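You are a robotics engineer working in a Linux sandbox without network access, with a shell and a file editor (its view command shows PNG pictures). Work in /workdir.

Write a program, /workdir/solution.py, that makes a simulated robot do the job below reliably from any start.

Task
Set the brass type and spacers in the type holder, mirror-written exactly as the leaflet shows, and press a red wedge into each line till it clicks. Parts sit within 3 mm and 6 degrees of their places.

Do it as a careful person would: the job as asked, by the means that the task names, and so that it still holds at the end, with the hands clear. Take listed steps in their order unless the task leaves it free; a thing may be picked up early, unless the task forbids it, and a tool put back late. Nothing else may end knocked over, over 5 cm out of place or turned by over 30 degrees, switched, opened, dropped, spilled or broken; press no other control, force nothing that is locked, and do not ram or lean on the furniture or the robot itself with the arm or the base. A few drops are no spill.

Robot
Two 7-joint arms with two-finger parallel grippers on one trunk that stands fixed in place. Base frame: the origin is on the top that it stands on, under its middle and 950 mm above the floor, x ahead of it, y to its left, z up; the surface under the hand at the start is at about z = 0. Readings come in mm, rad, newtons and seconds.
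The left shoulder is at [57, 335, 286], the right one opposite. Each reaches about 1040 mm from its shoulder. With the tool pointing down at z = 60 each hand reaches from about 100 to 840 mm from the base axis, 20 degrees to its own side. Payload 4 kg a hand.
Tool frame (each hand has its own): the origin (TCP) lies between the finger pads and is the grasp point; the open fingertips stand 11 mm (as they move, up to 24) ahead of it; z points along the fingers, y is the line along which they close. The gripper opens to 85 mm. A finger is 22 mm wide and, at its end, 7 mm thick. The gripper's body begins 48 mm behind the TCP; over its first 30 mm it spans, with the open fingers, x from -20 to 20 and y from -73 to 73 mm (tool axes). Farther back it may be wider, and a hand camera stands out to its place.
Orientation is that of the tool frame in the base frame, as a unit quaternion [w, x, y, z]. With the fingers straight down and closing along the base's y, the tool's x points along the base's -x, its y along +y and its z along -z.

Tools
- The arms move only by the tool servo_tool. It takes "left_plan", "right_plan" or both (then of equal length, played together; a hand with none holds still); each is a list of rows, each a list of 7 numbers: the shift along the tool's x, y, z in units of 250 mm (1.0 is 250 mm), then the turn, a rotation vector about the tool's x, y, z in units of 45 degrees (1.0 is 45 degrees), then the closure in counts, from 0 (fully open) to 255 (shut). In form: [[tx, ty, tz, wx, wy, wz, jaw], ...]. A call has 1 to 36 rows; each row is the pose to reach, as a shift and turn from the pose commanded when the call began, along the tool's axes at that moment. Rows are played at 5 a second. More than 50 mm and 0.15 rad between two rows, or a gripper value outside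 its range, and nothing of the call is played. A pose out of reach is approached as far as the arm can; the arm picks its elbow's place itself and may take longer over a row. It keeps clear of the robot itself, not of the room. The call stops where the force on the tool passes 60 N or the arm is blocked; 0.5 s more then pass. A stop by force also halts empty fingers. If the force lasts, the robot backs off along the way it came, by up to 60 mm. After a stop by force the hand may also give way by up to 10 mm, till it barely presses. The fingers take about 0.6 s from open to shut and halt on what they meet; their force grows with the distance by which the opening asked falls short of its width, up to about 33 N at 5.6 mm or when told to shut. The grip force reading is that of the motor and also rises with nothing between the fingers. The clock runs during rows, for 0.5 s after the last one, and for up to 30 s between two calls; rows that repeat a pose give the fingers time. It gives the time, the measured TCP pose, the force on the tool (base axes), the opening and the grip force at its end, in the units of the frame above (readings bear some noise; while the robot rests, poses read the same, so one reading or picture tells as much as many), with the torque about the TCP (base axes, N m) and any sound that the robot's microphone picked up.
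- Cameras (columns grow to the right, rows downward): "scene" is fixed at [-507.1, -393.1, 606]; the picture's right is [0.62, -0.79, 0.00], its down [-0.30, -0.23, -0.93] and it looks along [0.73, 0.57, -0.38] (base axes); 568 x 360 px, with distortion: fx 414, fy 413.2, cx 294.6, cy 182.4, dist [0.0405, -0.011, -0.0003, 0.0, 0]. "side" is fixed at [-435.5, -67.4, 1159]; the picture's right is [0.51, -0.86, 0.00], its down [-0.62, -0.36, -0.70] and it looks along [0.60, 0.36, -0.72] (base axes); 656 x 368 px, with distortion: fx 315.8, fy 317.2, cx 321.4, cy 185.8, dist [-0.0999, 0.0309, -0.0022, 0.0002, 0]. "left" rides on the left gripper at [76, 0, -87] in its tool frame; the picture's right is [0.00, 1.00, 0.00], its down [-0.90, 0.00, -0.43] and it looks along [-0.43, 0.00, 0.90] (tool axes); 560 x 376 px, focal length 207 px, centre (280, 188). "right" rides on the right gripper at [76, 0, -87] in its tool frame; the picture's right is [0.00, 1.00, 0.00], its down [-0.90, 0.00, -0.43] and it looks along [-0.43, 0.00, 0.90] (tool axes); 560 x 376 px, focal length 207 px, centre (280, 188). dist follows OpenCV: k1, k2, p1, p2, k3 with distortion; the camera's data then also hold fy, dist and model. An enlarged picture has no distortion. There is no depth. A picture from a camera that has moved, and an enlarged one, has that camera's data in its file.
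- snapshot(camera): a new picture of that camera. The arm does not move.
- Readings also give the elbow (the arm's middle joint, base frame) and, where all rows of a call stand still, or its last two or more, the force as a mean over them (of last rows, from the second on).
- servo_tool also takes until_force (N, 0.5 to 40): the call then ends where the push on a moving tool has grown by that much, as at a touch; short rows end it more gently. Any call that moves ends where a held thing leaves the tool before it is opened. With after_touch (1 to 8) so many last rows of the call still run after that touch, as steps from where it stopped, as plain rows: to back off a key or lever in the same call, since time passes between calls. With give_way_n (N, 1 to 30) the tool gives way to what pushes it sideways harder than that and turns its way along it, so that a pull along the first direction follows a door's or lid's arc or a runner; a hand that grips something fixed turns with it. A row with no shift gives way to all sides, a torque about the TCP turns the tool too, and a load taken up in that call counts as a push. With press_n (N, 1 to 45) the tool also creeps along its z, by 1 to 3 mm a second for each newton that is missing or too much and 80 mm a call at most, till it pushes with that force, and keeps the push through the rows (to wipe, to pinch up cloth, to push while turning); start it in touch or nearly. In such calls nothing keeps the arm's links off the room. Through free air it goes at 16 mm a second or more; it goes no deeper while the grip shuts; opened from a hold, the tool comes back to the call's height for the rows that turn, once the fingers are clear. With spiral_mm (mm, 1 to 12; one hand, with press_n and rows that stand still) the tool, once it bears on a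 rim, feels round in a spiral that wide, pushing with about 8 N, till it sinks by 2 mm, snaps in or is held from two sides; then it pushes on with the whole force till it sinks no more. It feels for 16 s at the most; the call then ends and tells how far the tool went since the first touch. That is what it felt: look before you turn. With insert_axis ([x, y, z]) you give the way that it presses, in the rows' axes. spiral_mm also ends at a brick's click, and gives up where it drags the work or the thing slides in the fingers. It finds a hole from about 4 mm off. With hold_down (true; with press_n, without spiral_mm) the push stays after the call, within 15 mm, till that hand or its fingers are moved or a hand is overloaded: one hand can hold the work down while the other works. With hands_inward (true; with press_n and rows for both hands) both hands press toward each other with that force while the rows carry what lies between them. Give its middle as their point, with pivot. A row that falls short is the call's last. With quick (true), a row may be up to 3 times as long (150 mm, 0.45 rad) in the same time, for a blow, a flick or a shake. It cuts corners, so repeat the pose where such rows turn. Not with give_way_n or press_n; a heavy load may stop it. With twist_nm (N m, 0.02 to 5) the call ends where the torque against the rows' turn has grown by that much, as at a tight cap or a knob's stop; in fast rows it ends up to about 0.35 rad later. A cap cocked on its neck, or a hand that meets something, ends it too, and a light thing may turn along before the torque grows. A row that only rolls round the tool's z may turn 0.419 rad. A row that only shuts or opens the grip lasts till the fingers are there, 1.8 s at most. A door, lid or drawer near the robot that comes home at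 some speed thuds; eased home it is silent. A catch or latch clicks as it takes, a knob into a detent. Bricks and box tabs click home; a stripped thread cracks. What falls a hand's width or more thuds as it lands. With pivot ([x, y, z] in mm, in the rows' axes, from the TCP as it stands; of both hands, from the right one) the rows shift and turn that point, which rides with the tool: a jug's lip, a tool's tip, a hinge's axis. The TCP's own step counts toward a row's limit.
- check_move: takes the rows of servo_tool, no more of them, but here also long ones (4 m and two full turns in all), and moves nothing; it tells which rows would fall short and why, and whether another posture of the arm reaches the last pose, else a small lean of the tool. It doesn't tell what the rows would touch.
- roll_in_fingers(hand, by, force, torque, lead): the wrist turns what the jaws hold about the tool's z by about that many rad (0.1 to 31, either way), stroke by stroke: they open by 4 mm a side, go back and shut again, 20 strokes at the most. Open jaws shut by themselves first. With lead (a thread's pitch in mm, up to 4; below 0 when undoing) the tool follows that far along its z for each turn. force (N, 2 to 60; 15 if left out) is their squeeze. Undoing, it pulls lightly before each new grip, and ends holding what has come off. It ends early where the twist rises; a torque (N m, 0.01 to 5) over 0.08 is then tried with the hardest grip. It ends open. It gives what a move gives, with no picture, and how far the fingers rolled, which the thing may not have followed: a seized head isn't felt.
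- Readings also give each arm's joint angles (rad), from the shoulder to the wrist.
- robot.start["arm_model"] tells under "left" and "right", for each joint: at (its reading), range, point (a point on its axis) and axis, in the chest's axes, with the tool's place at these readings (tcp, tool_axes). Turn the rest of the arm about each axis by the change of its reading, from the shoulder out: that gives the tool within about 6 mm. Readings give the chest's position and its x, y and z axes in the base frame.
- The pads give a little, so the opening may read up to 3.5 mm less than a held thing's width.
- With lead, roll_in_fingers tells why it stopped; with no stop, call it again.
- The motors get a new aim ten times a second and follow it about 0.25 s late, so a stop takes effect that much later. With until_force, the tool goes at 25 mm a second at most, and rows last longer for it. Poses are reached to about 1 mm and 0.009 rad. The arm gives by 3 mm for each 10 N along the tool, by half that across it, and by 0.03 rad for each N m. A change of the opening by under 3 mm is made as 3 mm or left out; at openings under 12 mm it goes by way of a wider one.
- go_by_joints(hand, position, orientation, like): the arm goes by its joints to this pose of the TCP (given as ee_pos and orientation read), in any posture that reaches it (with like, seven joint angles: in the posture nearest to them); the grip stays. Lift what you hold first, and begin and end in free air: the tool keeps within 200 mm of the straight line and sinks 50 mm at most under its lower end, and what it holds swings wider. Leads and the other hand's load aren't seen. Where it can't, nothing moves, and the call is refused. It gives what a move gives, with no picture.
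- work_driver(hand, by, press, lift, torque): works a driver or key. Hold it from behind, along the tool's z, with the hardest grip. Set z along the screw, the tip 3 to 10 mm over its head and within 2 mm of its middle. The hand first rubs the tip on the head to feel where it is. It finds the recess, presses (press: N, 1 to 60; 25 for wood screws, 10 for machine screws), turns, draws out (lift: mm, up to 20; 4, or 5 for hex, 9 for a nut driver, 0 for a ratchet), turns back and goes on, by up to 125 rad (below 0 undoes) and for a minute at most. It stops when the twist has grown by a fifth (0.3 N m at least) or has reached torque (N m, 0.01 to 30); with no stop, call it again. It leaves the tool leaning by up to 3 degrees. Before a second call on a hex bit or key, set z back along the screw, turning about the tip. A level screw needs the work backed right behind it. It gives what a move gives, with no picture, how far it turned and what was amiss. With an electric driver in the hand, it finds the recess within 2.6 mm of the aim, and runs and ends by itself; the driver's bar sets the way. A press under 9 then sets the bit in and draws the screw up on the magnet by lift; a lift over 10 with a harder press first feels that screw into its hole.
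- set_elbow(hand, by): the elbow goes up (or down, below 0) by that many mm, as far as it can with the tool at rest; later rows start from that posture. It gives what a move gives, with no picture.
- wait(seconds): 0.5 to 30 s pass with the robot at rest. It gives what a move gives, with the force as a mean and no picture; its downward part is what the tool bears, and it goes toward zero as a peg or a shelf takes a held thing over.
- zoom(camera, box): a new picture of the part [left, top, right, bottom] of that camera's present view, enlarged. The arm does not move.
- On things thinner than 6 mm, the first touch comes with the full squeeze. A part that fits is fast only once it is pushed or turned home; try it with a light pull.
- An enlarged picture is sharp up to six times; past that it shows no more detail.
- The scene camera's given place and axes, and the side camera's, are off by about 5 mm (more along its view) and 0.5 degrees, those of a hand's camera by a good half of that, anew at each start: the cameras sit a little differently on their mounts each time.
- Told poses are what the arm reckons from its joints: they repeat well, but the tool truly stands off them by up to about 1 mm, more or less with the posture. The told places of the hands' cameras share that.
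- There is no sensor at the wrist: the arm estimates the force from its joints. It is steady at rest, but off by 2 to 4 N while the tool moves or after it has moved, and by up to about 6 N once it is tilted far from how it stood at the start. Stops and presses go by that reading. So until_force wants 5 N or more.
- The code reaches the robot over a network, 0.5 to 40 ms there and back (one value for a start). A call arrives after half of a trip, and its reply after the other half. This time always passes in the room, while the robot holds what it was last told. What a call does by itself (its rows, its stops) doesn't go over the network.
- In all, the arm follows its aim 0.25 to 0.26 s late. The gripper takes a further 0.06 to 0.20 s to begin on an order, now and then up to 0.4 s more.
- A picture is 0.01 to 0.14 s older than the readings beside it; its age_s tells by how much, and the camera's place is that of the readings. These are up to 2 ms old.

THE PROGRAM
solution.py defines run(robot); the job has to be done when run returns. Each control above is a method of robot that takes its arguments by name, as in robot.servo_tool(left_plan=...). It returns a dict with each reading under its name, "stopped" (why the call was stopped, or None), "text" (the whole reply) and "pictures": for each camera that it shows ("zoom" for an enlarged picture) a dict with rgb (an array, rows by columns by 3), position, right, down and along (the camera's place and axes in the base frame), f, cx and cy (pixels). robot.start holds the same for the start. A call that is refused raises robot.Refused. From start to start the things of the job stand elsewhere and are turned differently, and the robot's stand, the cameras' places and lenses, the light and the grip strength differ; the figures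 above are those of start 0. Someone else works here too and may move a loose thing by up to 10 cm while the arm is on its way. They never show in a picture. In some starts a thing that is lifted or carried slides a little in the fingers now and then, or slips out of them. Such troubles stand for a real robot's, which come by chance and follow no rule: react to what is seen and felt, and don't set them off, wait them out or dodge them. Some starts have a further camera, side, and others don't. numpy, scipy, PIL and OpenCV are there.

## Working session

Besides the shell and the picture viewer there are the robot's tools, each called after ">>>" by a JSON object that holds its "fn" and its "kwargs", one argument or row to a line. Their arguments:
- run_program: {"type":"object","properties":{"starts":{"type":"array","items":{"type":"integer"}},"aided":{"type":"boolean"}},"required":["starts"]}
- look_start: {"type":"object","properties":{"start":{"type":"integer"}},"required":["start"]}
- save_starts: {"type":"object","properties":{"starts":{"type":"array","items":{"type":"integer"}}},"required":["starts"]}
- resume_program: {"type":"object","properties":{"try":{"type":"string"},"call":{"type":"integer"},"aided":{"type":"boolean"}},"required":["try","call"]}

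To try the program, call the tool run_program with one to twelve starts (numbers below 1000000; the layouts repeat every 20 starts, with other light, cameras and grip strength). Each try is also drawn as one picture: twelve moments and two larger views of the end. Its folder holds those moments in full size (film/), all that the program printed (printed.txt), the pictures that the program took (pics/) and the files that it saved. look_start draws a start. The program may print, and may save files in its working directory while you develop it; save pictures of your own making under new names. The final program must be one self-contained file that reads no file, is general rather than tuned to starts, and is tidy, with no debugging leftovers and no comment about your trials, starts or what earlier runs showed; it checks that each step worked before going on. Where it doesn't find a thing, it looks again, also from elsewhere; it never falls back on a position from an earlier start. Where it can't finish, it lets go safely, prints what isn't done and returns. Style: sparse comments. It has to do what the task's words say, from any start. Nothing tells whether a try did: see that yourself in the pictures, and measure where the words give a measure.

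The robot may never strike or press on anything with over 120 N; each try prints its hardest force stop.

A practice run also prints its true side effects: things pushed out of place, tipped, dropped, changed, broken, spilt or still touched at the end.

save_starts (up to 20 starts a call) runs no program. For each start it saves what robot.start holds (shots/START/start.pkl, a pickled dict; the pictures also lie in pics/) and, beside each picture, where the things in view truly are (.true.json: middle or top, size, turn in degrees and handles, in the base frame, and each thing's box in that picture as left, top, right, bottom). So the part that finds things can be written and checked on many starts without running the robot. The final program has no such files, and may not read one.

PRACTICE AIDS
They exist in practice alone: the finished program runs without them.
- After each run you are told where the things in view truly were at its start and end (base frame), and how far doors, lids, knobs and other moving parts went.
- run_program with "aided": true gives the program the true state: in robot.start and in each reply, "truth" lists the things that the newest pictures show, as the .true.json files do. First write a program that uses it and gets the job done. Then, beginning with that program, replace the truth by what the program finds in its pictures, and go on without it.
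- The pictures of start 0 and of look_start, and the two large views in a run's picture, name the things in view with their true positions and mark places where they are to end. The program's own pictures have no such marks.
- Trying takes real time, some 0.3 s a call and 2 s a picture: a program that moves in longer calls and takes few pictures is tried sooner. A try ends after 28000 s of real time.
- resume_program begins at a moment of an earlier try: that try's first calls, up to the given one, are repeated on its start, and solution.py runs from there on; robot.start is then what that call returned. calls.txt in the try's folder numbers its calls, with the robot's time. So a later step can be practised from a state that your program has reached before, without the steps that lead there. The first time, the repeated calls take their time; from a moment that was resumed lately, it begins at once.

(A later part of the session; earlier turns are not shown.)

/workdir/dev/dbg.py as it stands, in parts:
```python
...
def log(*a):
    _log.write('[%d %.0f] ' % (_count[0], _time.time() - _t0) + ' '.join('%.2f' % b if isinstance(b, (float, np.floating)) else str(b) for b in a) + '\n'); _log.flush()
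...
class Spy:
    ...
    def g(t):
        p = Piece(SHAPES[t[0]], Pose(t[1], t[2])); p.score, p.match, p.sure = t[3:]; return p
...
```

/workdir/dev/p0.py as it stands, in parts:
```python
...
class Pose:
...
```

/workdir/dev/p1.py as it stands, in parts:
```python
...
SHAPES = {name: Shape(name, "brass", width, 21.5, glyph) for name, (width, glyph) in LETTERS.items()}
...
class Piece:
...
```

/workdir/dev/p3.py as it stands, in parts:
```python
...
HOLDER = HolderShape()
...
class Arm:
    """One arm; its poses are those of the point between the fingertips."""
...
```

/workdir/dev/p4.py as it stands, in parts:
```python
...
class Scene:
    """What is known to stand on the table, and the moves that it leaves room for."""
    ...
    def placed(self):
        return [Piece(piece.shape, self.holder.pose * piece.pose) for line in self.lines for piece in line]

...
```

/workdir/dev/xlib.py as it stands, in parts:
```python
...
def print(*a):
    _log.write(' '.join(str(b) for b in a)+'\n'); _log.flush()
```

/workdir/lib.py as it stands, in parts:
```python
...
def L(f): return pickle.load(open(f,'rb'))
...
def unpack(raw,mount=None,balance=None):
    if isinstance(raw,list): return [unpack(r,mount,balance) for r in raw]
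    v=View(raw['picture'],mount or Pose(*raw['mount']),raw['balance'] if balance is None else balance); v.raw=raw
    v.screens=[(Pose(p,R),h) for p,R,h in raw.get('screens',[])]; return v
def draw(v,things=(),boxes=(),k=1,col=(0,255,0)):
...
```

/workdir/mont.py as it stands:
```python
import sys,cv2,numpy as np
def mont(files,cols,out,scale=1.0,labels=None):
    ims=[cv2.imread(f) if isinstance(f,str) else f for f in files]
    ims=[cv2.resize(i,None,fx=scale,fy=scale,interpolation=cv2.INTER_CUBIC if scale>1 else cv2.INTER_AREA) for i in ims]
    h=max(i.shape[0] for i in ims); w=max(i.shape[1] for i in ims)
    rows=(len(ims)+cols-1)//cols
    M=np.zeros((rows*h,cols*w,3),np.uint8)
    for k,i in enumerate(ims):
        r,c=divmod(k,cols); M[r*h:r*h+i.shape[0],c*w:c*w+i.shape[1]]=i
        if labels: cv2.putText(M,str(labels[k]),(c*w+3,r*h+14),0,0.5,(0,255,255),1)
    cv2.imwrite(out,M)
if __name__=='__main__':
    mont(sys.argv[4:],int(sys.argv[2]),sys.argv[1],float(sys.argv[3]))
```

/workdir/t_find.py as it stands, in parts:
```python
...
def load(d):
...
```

>>> {"fn": "run_program", "kwargs": {
  "starts": [19,14,8,13,2,15]
}}

```text
start 19: the program ran to its end; ended at 443 s after 327 calls; force stops 0; side effects: bt o3 is still touched; picture: runs/011_start19/film.png
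truly, at the start (base frame, mm): type holder middle [300.0, 96.0, 13.0], turned -90.0 degrees; brass letter u middle [310.0, -112.0, 21.0], turned 18.0 degrees; brass letter r middle [365.0, -227.0, 21.0], turned -45.0 degrees; brass letter b middle [382.0, -20.0, 12.0], turned -40.0 degrees; brass letter a middle [408.0, -71.0, 21.0], turned -92.0 degrees; brass letter n middle [360.0, -110.0, 21.0], turned -92.0 degrees; brass letter i middle [404.0, -191.0, 21.0], turned -92.0 degrees; brass letter s middle [314.0, -68.0, 21.0], turned -92.0 degrees; brass letter m middle [299.0, -222.0, 21.0], turned -10.0 degrees; brass letter o middle [359.0, -150.0, 21.0], turned -92.0 degrees; wide spacer middle [267.0, -267.0, 19.0], turned 79.0 degrees; brass letter t middle [309.0, -27.0, 12.0], turned -85.0 degrees; brass letter o middle [357.0, -190.0, 21.0], turned -92.0 degrees; brass letter m middle [361.0, -70.0, 21.0], turned -92.0 degrees; brass letter o middle [216.0, -166.0, 12.0], turned -77.0 degrees; thin spacer middle [273.0, -118.0, 19.0], turned 73.0 degrees
truly, at the end (base frame, mm): type holder middle [300.0, 96.0, 13.0], turned -90.0 degrees; brass letter u middle [323.0, 23.0, 28.0], turned -90.0 degrees; brass letter r middle [323.0, 40.0, 28.0], turned -90.0 degrees; brass letter b middle [323.0, 57.0, 28.0], turned -90.0 degrees; brass letter a middle [323.0, 75.0, 28.0], turned -90.0 degrees; brass letter n middle [324.0, 91.0, 28.0], turned -90.0 degrees; brass letter i middle [324.0, 103.0, 28.0], turned -90.0 degrees; brass letter s middle [324.0, 115.0, 28.0], turned -90.0 degrees; brass letter m middle [299.0, -222.0, 21.0], turned -10.0 degrees; brass letter o middle [359.0, -150.0, 21.0], turned -92.0 degrees; wide spacer middle [275.0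, 29.0, 26.0], turned 90.0 degrees; brass letter t middle [276.0, 50.0, 28.0], turned -90.0 degrees; brass letter o middle [324.0, 152.0, 28.0], turned -91.0 degrees; brass letter m middle [324.0, 133.0, 28.0], turned -90.0 degrees; brass letter o middle [330.0, 180.0, 328.0], turned -90.0 degrees; thin spacer middle [273.0, -118.0, 19.0], turned 73.0 degrees

start 14: the program ran to its end; ended at 350 s after 257 calls; force stops 0; side effects: bt quad1 is still touched; picture: runs/011_start14/film.png
truly, at the start (base frame, mm): type holder middle [300.0, 240.0, 13.0], turned -90.0 degrees; brass letter u middle [397.0, 131.0, 12.0], turned -55.0 degrees; brass letter r middle [353.0, -118.0, 21.0], turned -89.0 degrees; brass letter b middle [396.0, 43.0, 21.0], turned -89.0 degrees; brass letter a middle [395.0, 83.0, 21.0], turned -89.0 degrees; brass letter n middle [349.0, 42.0, 21.0], turned -89.0 degrees; brass letter i middle [398.0, -37.0, 21.0], turned -89.0 degrees; brass letter s middle [301.0, 80.0, 21.0], turned -89.0 degrees; brass letter m middle [400.0, -117.0, 21.0], turned -89.0 degrees; brass letter o middle [212.0, 92.0, 15.0], turned -82.0 degrees; wide spacer middle [258.0, -81.0, 19.0], turned 118.0 degrees; brass letter t middle [302.0, 40.0, 21.0], turned -89.0 degrees; brass letter o middle [347.0, 8.0, 21.0], turned -179.0 degrees; brass letter m middle [348.0, 82.0, 21.0], turned -89.0 degrees; brass letter o middle [352.0, -78.0, 21.0], turned -89.0 degrees; thin spacer middle [343.0, 123.0, 10.0], turned 62.0 degrees
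truly, at the end (base frame, mm): type holder middle [300.0, 240.0, 13.0], turned -90.0 degrees; brass letter u middle [324.0, 168.0, 28.0], turned -90.0 degrees; brass letter r middle [324.0, 184.0, 28.0], turned -90.0 degrees; brass letter b middle [324.0, 201.0, 28.0], turned -90.0 degrees; brass letter a middle [324.0, 219.0, 28.0], turned -90.0 degrees; brass letter n middle [324.0, 235.0, 28.0], turned -90.0 degrees; brass letter i middle [324.0, 247.0, 28.0], turned -90.0 degrees; brass letter s middle [324.0, 260.0, 28.0], turned -90.0 degrees; brass letter m middle [324.0, 277.0, 28.0], turned -90.0 degrees; brass letter o middle [212.0, 92.0, 15.0], turned -82.0 degrees; wide spacer middle [330.0, 186.0, 328.0], turned 90.0 degrees; brass letter t middle [302.0, 40.0, 21.0], turned -89.0 degrees; brass letter o middle [347.0, 8.0, 21.0], turned -179.0 degrees; brass letter m middle [348.0, 82.0, 21.0], turned -89.0 degrees; brass letter o middle [324.0, 296.0, 28.0], turned -90.0 degrees; thin spacer middle [343.0, 123.0, 10.0], turned 62.0 degrees

start 8: the program ran to its end; ended at 212 s after 148 calls; force stops 0; side effects: none; picture: runs/011_start8/film.png
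truly, at the start (base frame, mm): type holder middle [294.0, 96.0, 13.0], turned -92.0 degrees; brass letter u middle [209.0, -122.0, 8.0], turned 176.0 degrees; brass letter r middle [348.0, -265.0, 21.0], turned -90.0 degrees; brass letter b middle [410.0, -23.0, 12.0], turned -95.0 degrees; brass letter a middle [394.0, -99.0, 21.0], turned 113.0 degrees; brass letter n middle [348.0, -105.0, 21.0], turned -90.0 degrees; brass letter i middle [200.0, -44.0, 5.0], turned 96.0 degrees; brass letter s middle [323.0, -28.0, 12.0], turned 91.0 degrees; brass letter m middle [395.0, -265.0, 21.0], turned -90.0 degrees; brass letter o middle [404.0, -190.0, 21.0], turned 66.0 degrees; wide spacer middle [301.0, -265.0, 19.0], turned -90.0 degrees; brass letter t middle [301.0, -105.0, 21.0], turned -90.0 degrees; brass letter o middle [348.0, -185.0, 21.0], turned -90.0 degrees; brass letter m middle [348.0, -65.0, 21.0], turned -90.0 degrees; brass letter o middle [348.0, -225.0, 21.0], turned -90.0 degrees; thin spacer middle [301.0, -225.0, 19.0], turned -90.0 degrees
truly, at the end (base frame, mm): type holder middle [294.0, 96.0, 13.0], turned -92.0 degrees; brass letter u middle [315.0, 23.0, 28.0], turned -92.0 degrees; brass letter r middle [316.0, 39.0, 28.0], turned -92.0 degrees; brass letter b middle [316.0, 57.0, 28.0], turned -92.0 degrees; brass letter a middle [394.0, -99.0, 21.0], turned 113.0 degrees; brass letter n middle [348.0, -105.0, 21.0], turned -90.0 degrees; brass letter i middle [200.0, -44.0, 5.0], turned 96.0 degrees; brass letter s middle [323.0, -28.0, 12.0], turned 91.0 degrees; brass letter m middle [395.0, -265.0, 21.0], turned -90.0 degrees; brass letter o middle [404.0, -190.0, 21.0], turned 66.0 degrees; wide spacer middle [301.0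, -265.0, 19.0], turned -90.0 degrees; brass letter t middle [301.0, -105.0, 21.0], turned -90.0 degrees; brass letter o middle [348.0, -185.0, 21.0], turned -90.0 degrees; brass letter m middle [348.0, -65.0, 21.0], turned -90.0 degrees; brass letter o middle [348.0, -225.0, 21.0], turned -90.0 degrees; thin spacer middle [301.0, -225.0, 19.0], turned -90.0 degrees

start 13: the program ran to its end; ended at 489 s after 351 calls; force stops 0; side effects: bt quad2 is still touched; picture: runs/011_start13/film.png
truly, at the start (base frame, mm): type holder middle [303.0, 191.0, 13.0], turned -89.0 degrees; brass letter u middle [254.0, -24.0, 21.0], turned 104.0 degrees; brass letter r middle [344.0, -61.0, 21.0], turned -88.0 degrees; brass letter b middle [297.0, -88.0, 21.0], turned -92.0 degrees; brass letter a middle [356.0, 78.0, 11.0], turned -2.0 degrees; brass letter n middle [339.0, -10.0, 21.0], turned -89.0 degrees; brass letter i middle [396.0, -24.0, 21.0], turned -78.0 degrees; brass letter s middle [301.0, 25.0, 21.0], turned -90.0 degrees; brass letter m middle [396.0, -175.0, 21.0], turned -90.0 degrees; brass letter o middle [253.0, -173.0, 21.0], turned -24.0 degrees; wide spacer middle [302.0, -175.0, 19.0], turned -90.0 degrees; brass letter t middle [387.0, 20.0, 21.0], turned 156.0 degrees; brass letter o middle [349.0, -95.0, 21.0], turned -90.0 degrees; brass letter m middle [348.0, 25.0, 21.0], turned -90.0 degrees; brass letter o middle [250.0, -100.0, 21.0], turned 20.0 degrees; thin spacer middle [302.0, -135.0, 19.0], turned -90.0 degrees
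truly, at the end (base frame, mm): type holder middle [303.0, 191.0, 13.0], turned -89.0 degrees; brass letter u middle [328.0, 119.0, 28.0], turned -89.0 degrees; brass letter r middle [328.0, 136.0, 28.0], turned -89.0 degrees; brass letter b middle [328.0, 153.0, 28.0], turned -89.0 degrees; brass letter a middle [328.0, 170.0, 28.0], turned -89.0 degrees; brass letter n middle [327.0, 187.0, 28.0], turned -89.0 degrees; brass letter i middle [327.0, 199.0, 28.0], turned -89.0 degrees; brass letter s middle [327.0, 211.0, 28.0], turned -89.0 degrees; brass letter m middle [327.0, 229.0, 28.0], turned -89.0 degrees; brass letter o middle [326.0, 248.0, 28.0], turned 91.0 degrees; wide spacer middle [302.0, -175.0, 19.0], turned -90.0 degrees; brass letter t middle [387.0, 20.0, 21.0], turned 156.0 degrees; brass letter o middle [349.0, -97.0, 21.0], turned -88.0 degrees; brass letter m middle [348.0, 25.0, 21.0], turned -90.0 degrees; brass letter o middle [250.0, -100.0, 21.0], turned 20.0 degrees; thin spacer middle [302.0, -135.0, 19.0], turned -90.0 degrees

start 2: the program ran to its end; ended at 394 s after 246 calls; force stops 0; side effects: none; picture: runs/011_start2/film.png
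truly, at the start (base frame, mm): type holder middle [368.0, 294.0, 13.0], turned -86.0 degrees; brass letter u middle [351.0, 55.0, 21.0], turned -90.0 degrees; brass letter r middle [398.0, -65.0, 21.0], turned -90.0 degrees; brass letter b middle [446.0, 95.0, 21.0], turned -90.0 degrees; brass letter a middle [446.0, 135.0, 21.0], turned -90.0 degrees; brass letter n middle [398.0, 95.0, 21.0], turned -90.0 degrees; brass letter i middle [310.0, -17.0, 21.0], turned -4.0 degrees; brass letter s middle [402.0, 59.0, 21.0], turned 64.0 degrees; brass letter m middle [445.0, -65.0, 21.0], turned -90.0 degrees; brass letter o middle [410.0, 134.0, 21.0], turned 12.0 degrees; wide spacer middle [351.0, -65.0, 19.0], turned -90.0 degrees; brass letter t middle [307.0, 176.0, 12.0], turned -92.0 degrees; brass letter o middle [313.0, -66.0, 21.0], turned -122.0 degrees; brass letter m middle [259.0, 161.0, 10.0], turned -45.0 degrees; brass letter o middle [398.0, -25.0, 21.0], turned -90.0 degrees; thin spacer middle [351.0, -25.0, 19.0], turned -90.0 degrees
truly, at the end (base frame, mm): type holder middle [368.0, 294.0, 13.0], turned -86.0 degrees; brass letter u middle [397.0, 224.0, 28.0], turned -84.0 degrees; brass letter r middle [396.0, 241.0, 28.0], turned -84.0 degrees; brass letter b middle [440.0, 166.0, 16.0], turned 90.0 degrees; brass letter a middle [446.0, 135.0, 21.0], turned -90.0 degrees; brass letter n middle [399.0, 95.0, 21.0], turned -90.0 degrees; brass letter i middle [310.0, -17.0, 21.0], turned -4.0 degrees; brass letter s middle [402.0, 59.0, 21.0], turned 64.0 degrees; brass letter m middle [445.0, -65.0, 21.0], turned -90.0 degrees; brass letter o middle [410.0, 134.0, 21.0], turned 12.0 degrees; wide spacer middle [351.0, -65.0, 19.0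], turned -90.0 degrees; brass letter t middle [307.0, 176.0, 12.0], turned -92.0 degrees; brass letter o middle [313.0, -66.0, 21.0], turned -122.0 degrees; brass letter m middle [259.0, 161.0, 10.0], turned -45.0 degrees; brass letter o middle [399.0, -25.0, 21.0], turned -90.0 degrees; thin spacer middle [351.0, -25.0, 19.0], turned -90.0 degrees

start 15: the program ran to its end; ended at 545 s after 395 calls; force stops 0; side effects: bt t1 is still touched; picture: runs/011_start15/film.png
truly, at the start (base frame, mm): type holder middle [350.0, 190.0, 13.0], turned -90.0 degrees; brass letter u middle [351.0, -45.0, 21.0], turned -90.0 degrees; brass letter r middle [398.0, -165.0, 21.0], turned -90.0 degrees; brass letter b middle [452.0, 29.0, 21.0], turned -45.0 degrees; brass letter a middle [393.0, 28.0, 21.0], turned 169.0 degrees; brass letter n middle [399.0, -5.0, 21.0], turned -90.0 degrees; brass letter i middle [400.0, 74.0, 12.0], turned 136.0 degrees; brass letter s middle [263.0, 12.0, 15.0], turned 73.0 degrees; brass letter m middle [295.0, -159.0, 21.0], turned 107.0 degrees; brass letter o middle [398.0, -45.0, 21.0], turned -90.0 degrees; wide spacer middle [351.0, -165.0, 19.0], turned -90.0 degrees; brass letter t middle [250.0, -56.0, 11.0], turned 62.0 degrees; brass letter o middle [398.0, -85.0, 21.0], turned -90.0 degrees; brass letter m middle [309.0, -5.0, 21.0], turned -87.0 degrees; brass letter o middle [399.0, -125.0, 21.0], turned -90.0 degrees; thin spacer middle [355.0, 44.0, 19.0], turned 119.0 degrees
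truly, at the end (base frame, mm): type holder middle [350.0, 190.0, 13.0], turned -90.0 degrees; brass letter u middle [374.0, 118.0, 28.0], turned -90.0 degrees; brass letter r middle [374.0, 134.0, 28.0], turned -90.0 degrees; brass letter b middle [374.0, 152.0, 28.0], turned -90.0 degrees; brass letter a middle [374.0, 169.0, 28.0], turned -90.0 degrees; brass letter n middle [374.0, 185.0, 28.0], turned 90.0 degrees; brass letter i middle [374.0, 197.0, 28.0], turned 90.0 degrees; brass letter s middle [374.0, 210.0, 28.0], turned -90.0 degrees; brass letter m middle [374.0, 227.0, 28.0], turned -90.0 degrees; brass letter o middle [374.0, 247.0, 28.0], turned 90.0 degrees; wide spacer middle [351.0, -165.0, 19.0], turned -90.0 degrees; brass letter t middle [330.0, 182.0, 326.0], turned -90.0 degrees; brass letter o middle [398.0, -85.0, 21.0], turned -90.0 degrees; brass letter m middle [309.0, -5.0, 21.0], turned -87.0 degrees; brass letter o middle [398.0, -125.0, 21.0], turned -90.0 degrees; thin spacer middle [355.0, 44.0, 19.0], turned 119.0 degrees
```

```bash
cd /workdir; cat > sm.sh <<'E'
#!/bin/bash
# compact trouble summary of runs
for d in "$@"; do echo "## $d"; grep -E "MISHAP|LOST|TEXT|GiveUp|Error|press |touch |holder " $d/log.txt | grep -v mount | cut -c1-${W:-190} | tail -${N:-12}; done
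E
chmod +x sm.sh; ./sm.sh runs/011*
```

```text
## runs/011_start13
[305 949] touch [ 0.64 -0.98 -0.09] [-0.2 -0.4  0.5]
[306 955] TEXT ['heard: snap']
[306 955] press 15 [ 0.58 -0.74 -1.19] [-1.3  0.7 16.7] None
[307 959] press 30 [ 0.58 -0.74 -1.29] [-2.6  1.8 29.7] None
[308 963] press 45 [ 0.54 -0.74 -1.39] [-3.9  3.2 45.8] None
[329 1009] holder 0.78 [304. 190.   0.] -88.00
[333 1023] holder 0.78 [304. 190.   0.] -88.00
[337 1040] holder 0.78 [304. 190.   0.] -88.00
[341 1056] holder 0.78 [304. 190.   0.] -88.00
[351 1081] holder 0.78 [304. 190.   0.] -88.00
    raise GiveUp(f"the {shape.name} would not go into its line")
<run_path>.GiveUp: the wide would not go into its line
## runs/011_start14
[214 666] press 15 [ 0.72  0.48 -0.04] [-1.6  2.6 15. ] None
[215 671] TEXT ['heard: snap']
[215 671] press 30 [ 0.26  0.81 -1.44] [-4.4  3.2 31.5] None
[216 677] press 45 [ 0.33  0.81 -1.44] [-5.7  3.4 44.4] None
[237 729] holder 0.73 [300. 240.   0.] -92.00
[241 743] holder 0.71 [300. 240.   0.] -88.00
[245 760] holder 0.71 [300. 240.   0.] -88.00
[249 774] holder 0.72 [300. 240.   0.] -92.00
[253 790] holder 0.72 [300. 240.   0.] -92.00
[257 805] holder 0.75 [300. 238.   0.] -92.00
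    raise GiveUp(f"the {shape.name} would not go into its line")
<run_path>.GiveUp: the wide would not go into its line
## runs/011_start15
[294 903] TEXT ['heard: snap']
[294 903] press 30 [ 0.26  0.26 -1.71] [-4.7  2.  29.3] None
[295 906] press 45 [ 0.2   0.37 -1.82] [-7.7  2.6 45.2] None
[316 950] holder 0.80 [348. 188.   0.] -92.00
[375 1079] holder 0.81 [348. 188.   0.] -92.00
[379 1094] holder 0.81 [348. 188.   0.] -92.00
[383 1110] holder 0.81 [348. 188.   0.] -92.00
[387 1125] holder 0.81 [348. 188.   0.] -92.00
[391 1137] holder 0.81 [348. 188.   0.] -92.00
[395 1152] holder 0.80 [348. 188.   0.] -92.00
    raise GiveUp(f"the {shape.name} would not go into its line")
<run_path>.GiveUp: the T would not go into its line
## runs/011_start19
[246 752] press 45 [ 0.42 -0.22 -1.48] [-7.   3.3 46. ] None
[267 812] holder 0.75 [300.  96.   0.] -92.00
[285 855] holder 0.74 [298.  96.   0.] -92.00
[289 871] holder 0.75 [298.  96.   0.] -92.00
[307 917] holder 0.74 [298.  96.   0.] -92.00
[311 932] holder 0.73 [298.  96.   0.] -92.00
[315 950] holder 0.74 [298.  96.   0.] -92.00
[319 969] holder 0.74 [298.  96.   0.] -92.00
[323 985] holder 0.74 [298.  96.   0.] -92.00
[327 1002] holder 0.73 [298.  96.   0.] -92.00
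    raise GiveUp(f"the {shape.name} would not go into its line")
<run_path>.GiveUp: the O would not go into its line
## runs/011_start2
[6 18] holder 0.84 [374. 296.   0.] -84.00
[100 407] TEXT ['stopped in row 8 (left hand): the held thing left the tool; the commanded pose is now the measured one']
[101 409] LOST B 0.00 [393.84 264.33  67.1 ] None
[101 409] MISHAP (array([393.84, 264.33,  67.1 ]),)
    raise GiveUp(f"no {name} was found")
<run_path>.GiveUp: no B was found
## runs/011_start8
[5 13] holder 0.88 [296.  96.   0.] -92.00
[147 522] TEXT ['left hand out of reach, approached as far as the arm can: row 14 (row 14: joint 7 at its end (1 is at the shoulder); short by 5.0 mm and 0.087 rad)']
```

```bash
cd /workdir && tail -22 runs/011_start8/log.txt | cut -c1-200; grep -E "^(145|146|147|148) " runs/011_start8/moves.txt | cut -c1-230; echo; grep -A14 "= wide" runs/011_start19/log.txt | cut -c1-150; sed -n '/LOST/,$p' runs/011_start2/log.txt | cut -c1-150 | grep -v "sc 1[0-9][0-9] .*up \[.* 1.\]" | head -30
```

```text
  File "solution.py", line 1271, in set_piece
    self.pick(piece, grip)
    ~~~~~~~~~^^^^^^^^^^^^^
  File "solution.py", line 1142, in pick
    self.travel(hand.moved((clear + 14) * up), gap=grip.gap)
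    ~~~~~~~~~~~^^^^^^^^^^^^^^^^^^^^^^^^^^^^^^^^^^^^^^^^^^^^^
  File "solution.py", line 1015, in travel
    if not (self.carry if self.held else arm.move)(*ways, goal, gap=gap, rest=rest):
           ~~~~~~~~~~~~~~~~~~~~~~~~~~~~~~~~~~~~~~~^^^^^^^^^^^^^^^^^^^^^^^^^^^^^^^^^
  File "solution.py", line 754, in move
    self.note(self.robot.servo_tool(**{self.side + "_plan": rows}, **options), aim)
              ~~~~~~~~~~~~~~~~~~~~~^^^^^^^^^^^^^^^^^^^^^^^^^^^^^^^^^^^^^^^^^^
  File "solution.py", line 1308, in call
    _count[0] += 1; r = getattr(self._r, name)(**kw)
                        ~~~~~~~~~~~~~~~~~~~~~~^^^^^^
           ~~~~~~~~~~~~^^
Refused: row 1 steps farther than a row can; nothing moved

145 servo_tool 2 t 207.6 p [316.6, 58.0, 83.9] F [0.3, -0.8, -0.6] w 28.1 j [1.377, 0.597, 0.799, 2.086, 2.482, -0.723, -1.684] el [113.1, 96.1, 630.8] 
147 servo_tool 22 t 211.8 p [354.6, -21.3, 84.5] F [-1.3, 0.7, -1.3] w 28.1 j [1.607, 1.492, 1.881, 1.812, 1.717, -1.85, -3.06] el [57.6, -90.1, 312.9] ['left hand out of reach, approached as far as the arm can: row 14 (row 14: jo

[248 754] ===== wide
[257 777]   examined wide sc 61 m 0.63 at [ 267.7 -265.9   18.8] up [ 0. -0.  1.] lean 0 low 8.6 yaw 79
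[257 777] plan wide 2.58 ('[0. 0. 2.] [180.   0.   0.]', 172, np.float64(29.0)) None
[259 790] hover wide sc 57 m 0.68 at [ 268.1 -265.6   18.8] up [-0.  0.  1.] lean 0 low 8.6 yaw -101 shift [ 0.43  0.33 -0.  ] -0.32
[262 797] closed 20.90 21.00 [ 0.45 -0.44  0.45] [0.8 0.4 1.4]
[265 804] hold 0.71 [-0.73 -0.02 -1.58] [-0.   0.3 -0. ] across 0.29 gap 20.90
[265 804] channel 0.53 [0.42 0.31 0.  ] [-0.   0.  -0.2]
[267 812] holder 0.75 [300.  96.   0.] -92.00
[269 823] hold 0.71 [-0.97 -0.02 -1.27] [-0.  -0.1 -0. ] across 0.09 gap 20.90
[269 823] channel 0.87 [-1.1   0.49  0.  ] [-0.  -0.   0.1]
[271 828] lowered [-0.5  -0.13 -0.33] [ 1.9  0.3 -0.4] None
[272 831] slid 0.00 [-0.87 -0.36 -0.33] [-0.1  3.9  1.4]
[275 834] channel 0.53 [0.03 0.14 0.  ] [-0.  -0.  -0.2]
[275 834] SET wide 0.43 [ 0.57  0.21 -0.  ] [ 0.  -0.   0.8]
[275 834] ===== T
[101 409] LOST B 0.00 [393.84 264.33  67.1 ] None
[101 409] MISHAP (array([393.84, 264.33,  67.1 ]),)
[110 427]   first M sc 41 m 0.52 at [259.9 160.1  10.2] up [ 1. -0. -0.] lean 1 low 0.3 yaw -45
[113 451]   examined M sc 46 m 0.50 at [260.  160.2  10.1] up [-1. -0. -0.] lean 1 low 0.2 yaw 135
[123 484]   found 2 sc 53 m 0.58 at [459.  190.9   7.2] up [ 1. -0.  0.] lean 1 low 0.5 yaw -134
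[131 512]   first E sc 37 m 0.63 at [459.1 190.7   6.4] up [-1. -0.  0.] lean 1 low -0.7 yaw 45
[133 526]   examined 2 sc 57 m 0.69 at [459.1 190.7   6.6] up [1. 0. 0.] lean 1 low -0.2 yaw -134
[174 662]   found E sc 85 m 0.53 at [445.9  54.4  19.8] up [ 0. -0.  1.] lean 0 low 9.0 yaw -90
[174 662]   found O sc 63 m 0.66 at [259.8 159.7  10.2] up [ 1. -0. -0.] lean 1 low 0.8 yaw -45
[174 662]   found wide sc 56 m 0.58 at [304.8 134.5  18.8] up [0. 0. 1.] lean 1 low 8.6 yaw 90
[174 662]   found wedge sc 51 m 0.65 at [258.5  63.8   6.7] up [ 1. -0. -0.] lean 2 low -0.6 yaw 155
[174 662]   found wedge sc 53 m 0.63 at [400.9  10.1  15.2] up [-1.  0. -0.] lean 2 low 7.7 yaw 26
[174 662]   found wide sc 39 m 0.58 at [352.1 -65.5  18.9] up [-0. -0.  1.] lean 0 low 8.9 yaw 90
[174 662]   found L sc 39 m 0.57 at [458.8 190.9   6.3] up [-1. -0.  0.] lean 0 low 0.0 yaw 46
[174 662]   found thin sc 30 m 0.54 at [351.9 -25.5  19. ] up [0. 0. 1.] lean 1 low 8.8 yaw 90
[182 716]   first M sc 57 m 0.60 at [260.3 159.8   9.8] up [ 1. -0. -0.] lean 1 low -0.0 yaw -46
[185 737]   examined M sc 69 m 0.62 at [260.2 159.9   9.8] up [-1.  0. -0.] lean 0 low 0.2 yaw 135
[195 764]   first 2 sc 52 m 0.62 at [459.3 191.1   6.4] up [1. 0. 0.] lean 1 low -0.5 yaw -135
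[197 783]   examined 2 sc 62 m 0.61 at [459.3 191.    6.9] up [1. 0. 0.] lean 2 low -0.1 yaw -135
[197 783]   examined thin sc 15 m 0.44 at [441.9 168.2  19.6] up [-0.8  0.4  0.4] lean 36 low 7.9 yaw -125
[238 915]   found B sc 65 m 0.53 at [312.7 -67.2  19.9] up [0. 0. 1.] lean 0 low 9.0 yaw 59
[238 915]   found thin sc 25 m 0.49 at [351.6 -74.8  18.6] up [0. 0. 1.] lean 2 low 8.5 yaw 91
[246 972] Traceback (most recent call last):
  File "solution.py", line 1334, in run
    log('=====',n); job.set_piece(n,line); save_state(job,n)
                    ~~~~~~~~~~~~~^^^^^^^^
  File "solution.py", line 1266, in set_piece
    piece = self.find(name, last_seen)
  File "solution.py", line 1120, in find
    raise GiveUp(f"no {name} was found")
```

```bash
cd /workdir && cat >> lib.py <<'E'
def state(f):
    d=L(f); g=lambda t: (lambda p:(setattr(p,'score',t[3]),setattr(p,'match',t[4]),setattr(p,'sure',t[5]),p)[-1])(Piece(SHAPES[t[0]],Pose(t[1],t[2])))
    arm=Arm.__new__(Arm); arm.sign=1; arm.shoulder=np.array([57.,335,286])
    S=Scene(arm); S.anchor=d['anchor']; S.holder=Piece(HOLDER,Pose(*d['holder'])); S.loose=[g(t) for t in d['loose']]; S.lines=tuple([g(t) for t in l] for l in d['lines']); S.clutter,S.tall=d['clutter'],d['tall']; return S
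def view(d,n): return unpack(L(f'{d}/view{n:04d}.pkl'))
E
ls runs/011_start19/state* runs/011_start19/view0{24,25,26,30}*| xargs -n1 basename | tr '\n' ' '; python - <<'E'
from lib import *
d='runs/011_start19'; S=state(sorted(glob.glob(d+'/state_T*'))[0])
fs=sorted(glob.glob(d+'/view*.pkl')); n=[int(f[-8:-4]) for f in fs]
ks=[max(k for k in n if k<=243),min(k for k in n if k>246),max(k for k in n if k<266),max(k for k in n if k<306)]
ims=[]
for k in ks:
    v=view(d,k); v.screens+=[p.box for p in S.placed[:10]]; ims.append(draw(v,[S.holder],k=1.2))
mont(ims,2,'v/a.png',labels=ks)
E
```

```text
state_A_0119.pkl state_B_0105.pkl state_I_0147.pkl state_M_0175.pkl state_N_0133.pkl state_O_0189.pkl state_R_0091.pkl state_S_0161.pkl state_T_0297.pkl state_U_0077.pkl state_start_0063.pkl state_wedge_0248.pkl state_wide_0275.pkl view0248.pkl view0251.pkl view0253.pkl view0255.pkl view0257.pkl view0259.pkl view0265.pkl view0267.pkl view0269.pkl view0305.pkl view0307.pkl view0309.pkl 
```

View /workdir/v/a.png

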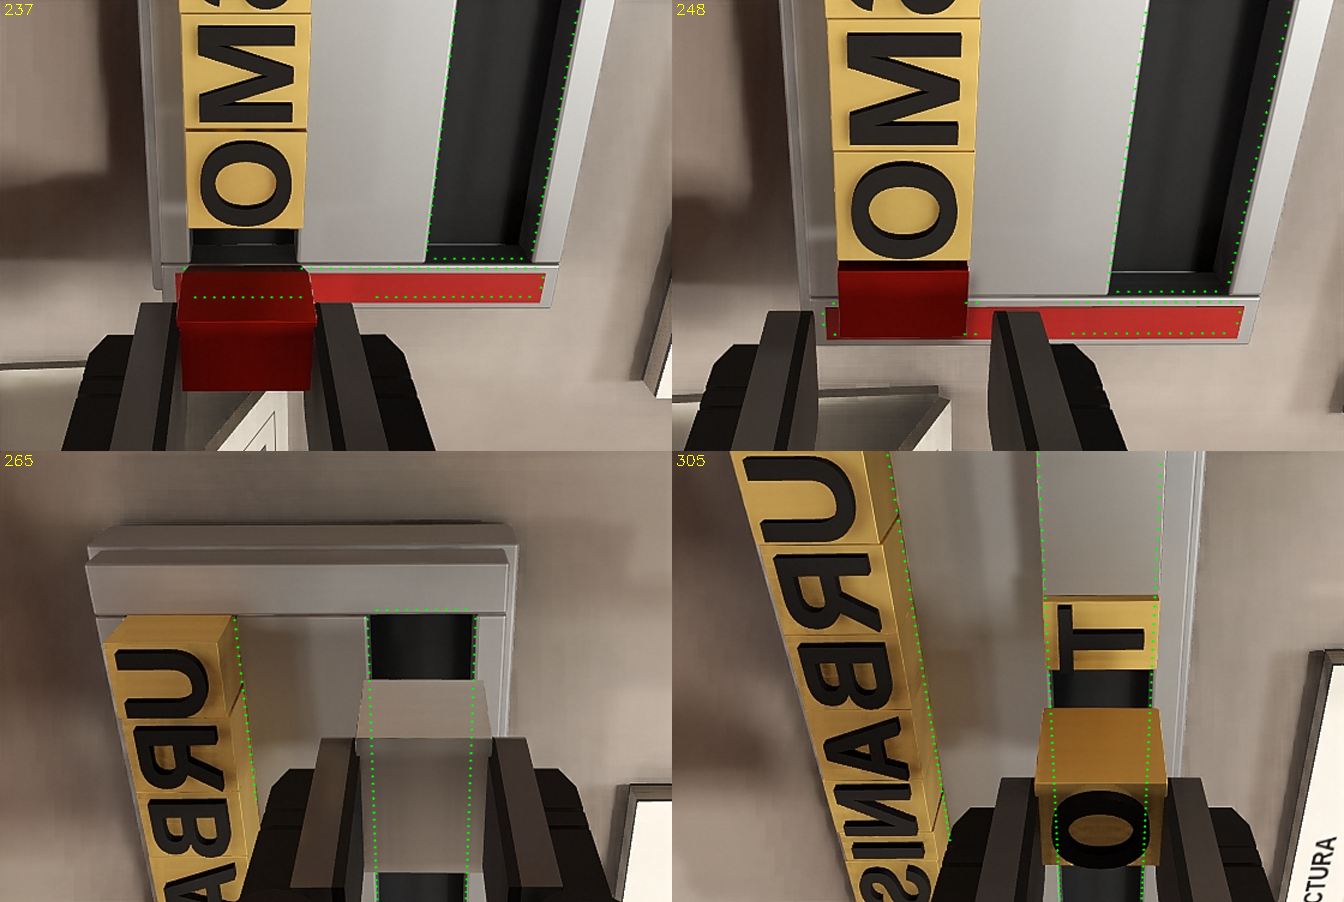

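```bash
cd /workdir && cat > jt.py <<'E'
import sys,re,numpy as np
def rows(d):
    for l in open(d+'/moves.txt'):
        m=re.match(r'(\d+) (\S+) (\d+) t (\S+) p (\[.*?\]) F (\[.*?\]) w (\S+) j (\[.*?\]) el (\[.*?\])',l)
        if m: yield int(m[1]),m[2],np.array(eval(m[5])),np.degrees(eval(m[8])),np.array(eval(m[9])),np.array(eval(m[6])),float(m[4])
if __name__=='__main__':
    d=sys.argv[1]; a,b,s=map(int,sys.argv[2:5]); R=[r for r in rows(d) if a<=r[0]<=b]
    for r in R[::s]: print(r[0],r[1][:5],np.int32(r[2]),np.int32(r[3]),np.int32(r[4]))
E
python jt.py runs/011_start8 60 150 3; python - <<'E'
from jt import *
import glob
for d in sorted(glob.glob('runs/011*')):
    R=list(rows(d)); J=np.array([r[3] for r in R]); E=np.array([r[4] for r in R]); print(d,np.int32(J.min(0)),np.int32(J.max(0)),'elbow z min',E[:,2].min())
E
python - <<'E'
import pickle
m=pickle.load(open('/workdir/shots/0/start.pkl','rb'))['arm_model']['left']
for j in (m['joints'] if 'joints' in m else m): print(j if not isinstance(j,str) else (j,m[j]))
E
```

```text
60 servo [309  46 188] [ 21  21 -35 108  14  54  26] [202 281 679]
66 servo [ 274 -101  129] [ 43  38 -31  93  23  54   6] [250 156 617]
72 servo [ 126 -118  114] [ 48  45 -54  99  42  58  63] [261 114 585]
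77 servo [ 209 -123   44] [ 66  42  -6  98   5  39 -72] [179  72 596]
80 servo [ 209 -122   55] [ 66  41  -6  98   5  41 -72] [176  78 602]
84 servo [421 110  32] [ 36  38  10 111 -15  30 -90] [276 175 613]
88 servo [422 111  68] [ 36  34  10 110 -13  35 -91] [254 192 633]
92 servo [416  95  45] [ 38  53 -23  92  46  72  19] [328 124 538]
95 servo [417  95  56] [ 38  52 -23  92  45  73  19] [324 128 544]
99 servo [415  90  31] [  83   73   48   80   -3   72 -122] [112 -72 400]
102 servo [415  90  57] [  83   70   49   81   -2   73 -120] [111 -66 419]
107 servo [422 115  50] [ 55  40  37 111 142 -40 -70] [221 103 601]
110 servo [422 115  61] [ 57  39  39 111 143 -42 -70] [214 104 606]
114 servo [315  30  53] [ 77  39  41 117 137 -38 -96] [123  68 609]
117 servo [315  25  82] [ 80  36  44 115 141 -43 -99] [109  83 623]
122 servo [ 347 -261   43] [  79   66   43   53  138  -73 -134] [136 -49 448]
125 servo [315  45  80] [ 79  35  45 117 141 -41 -98] [111  87 624]
129 servo [316  43  52] [ 77  38  41 119 136 -37 -94] [126  72 611]
133 servo [409 -19  61] [ 70  47  42  96 141 -51 -98] [167  35 566]
137 servo [410 -19  38] [ 70  49  41  97 139 -49 -96] [176  27 555]
141 servo [316  62  81] [ 78  34  45 119 142 -41 -96] [116  95 631]
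144 servo [316  57  56] [ 75  37  41 120 138 -37 -92] [129  81 618]
runs/011_start13 [ -48   -1 -100   52  -25    0 -158] [ 82  70  64 136  72  92 123] elbow z min 431.8
runs/011_start14 [ -32   -3  -60   63  -21   16 -157] [ 55  51  52 138  37  90 131] elbow z min 550.0
runs/011_start15 [ -24    0  -76   40  -28   14 -146] [ 82  81  63 134  86  88 156] elbow z min 343.9
runs/011_start19 [  -6    0  -63   31  -22   25 -151] [ 80  75  38 129  53  90 138] elbow z min 391.0
runs/011_start2 [ -22   -8  -38   51  -22   26 -158] [ 63  49  37 143  23  86 148] elbow z min 558.9
runs/011_start8 [   2    0  -56   31  -16 -105 -175] [ 92  85 107 122 143 102 141] elbow z min 312.9
('at', [-0.49166, 0.60127, -1.01456, 1.41529, 0.50754, 1.40202, 2.61904])
('range', [[-3.05433, 3.05433], [-2.19911, 2.19911], [-3.05433, 3.05433], [0.03491, 2.53073], [-3.05433, 3.05433], [-2.04204, 2.04204], [-3.05433, 3.05433]])
('point', [[60.0, 330.0, -128.3], [57.5, 334.7, 0.0], [159.4, 396.6, 173.5], [261.9, 447.7, 350.0], [437.3, 339.4, 318.2], [527.5, 286.8, 300.5], [527.4, 286.4, 133.0]])
('axis', [[0.0, 0.0, -1.0], [-0.4722, 0.8815, 0.0], [0.4987, 0.2671, 0.8246], [0.368, 0.7961, -0.4805], [0.8525, -0.4951, -0.1675], [0.502, 0.8649, -0.0015], [-0.0002, -0.0016, -1.0]])
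('slides', [False, False, False, False, False, False, False])
('tcp', [527.4, 286.2, -9.0])
('tool_axes', [[-1.0, 0.0034, 0.0002], [0.0034, 1.0, -0.0016], [-0.0002, -0.0016, -1.0]])
```

```bash
cd /workdir && ls runs/011_start2/{near,surv}* | xargs -n1 basename | tr '\n' ' '; python - <<'E'
from lib import *
d='runs/011_start2'; s=L(d+'/near0197.pkl'); V=unpack(s['views']); s=L(d+'/survey0123.pkl'); W=unpack(s['views'])
mont([draw(v) for v in V+W[:1]],3,'v/a.png')
E
```

```text
near0113.pkl near0133.pkl near0185.pkl near0197.pkl near0246.pkl survey0064.pkl survey0123.pkl survey0174.pkl survey0238.pkl 
```

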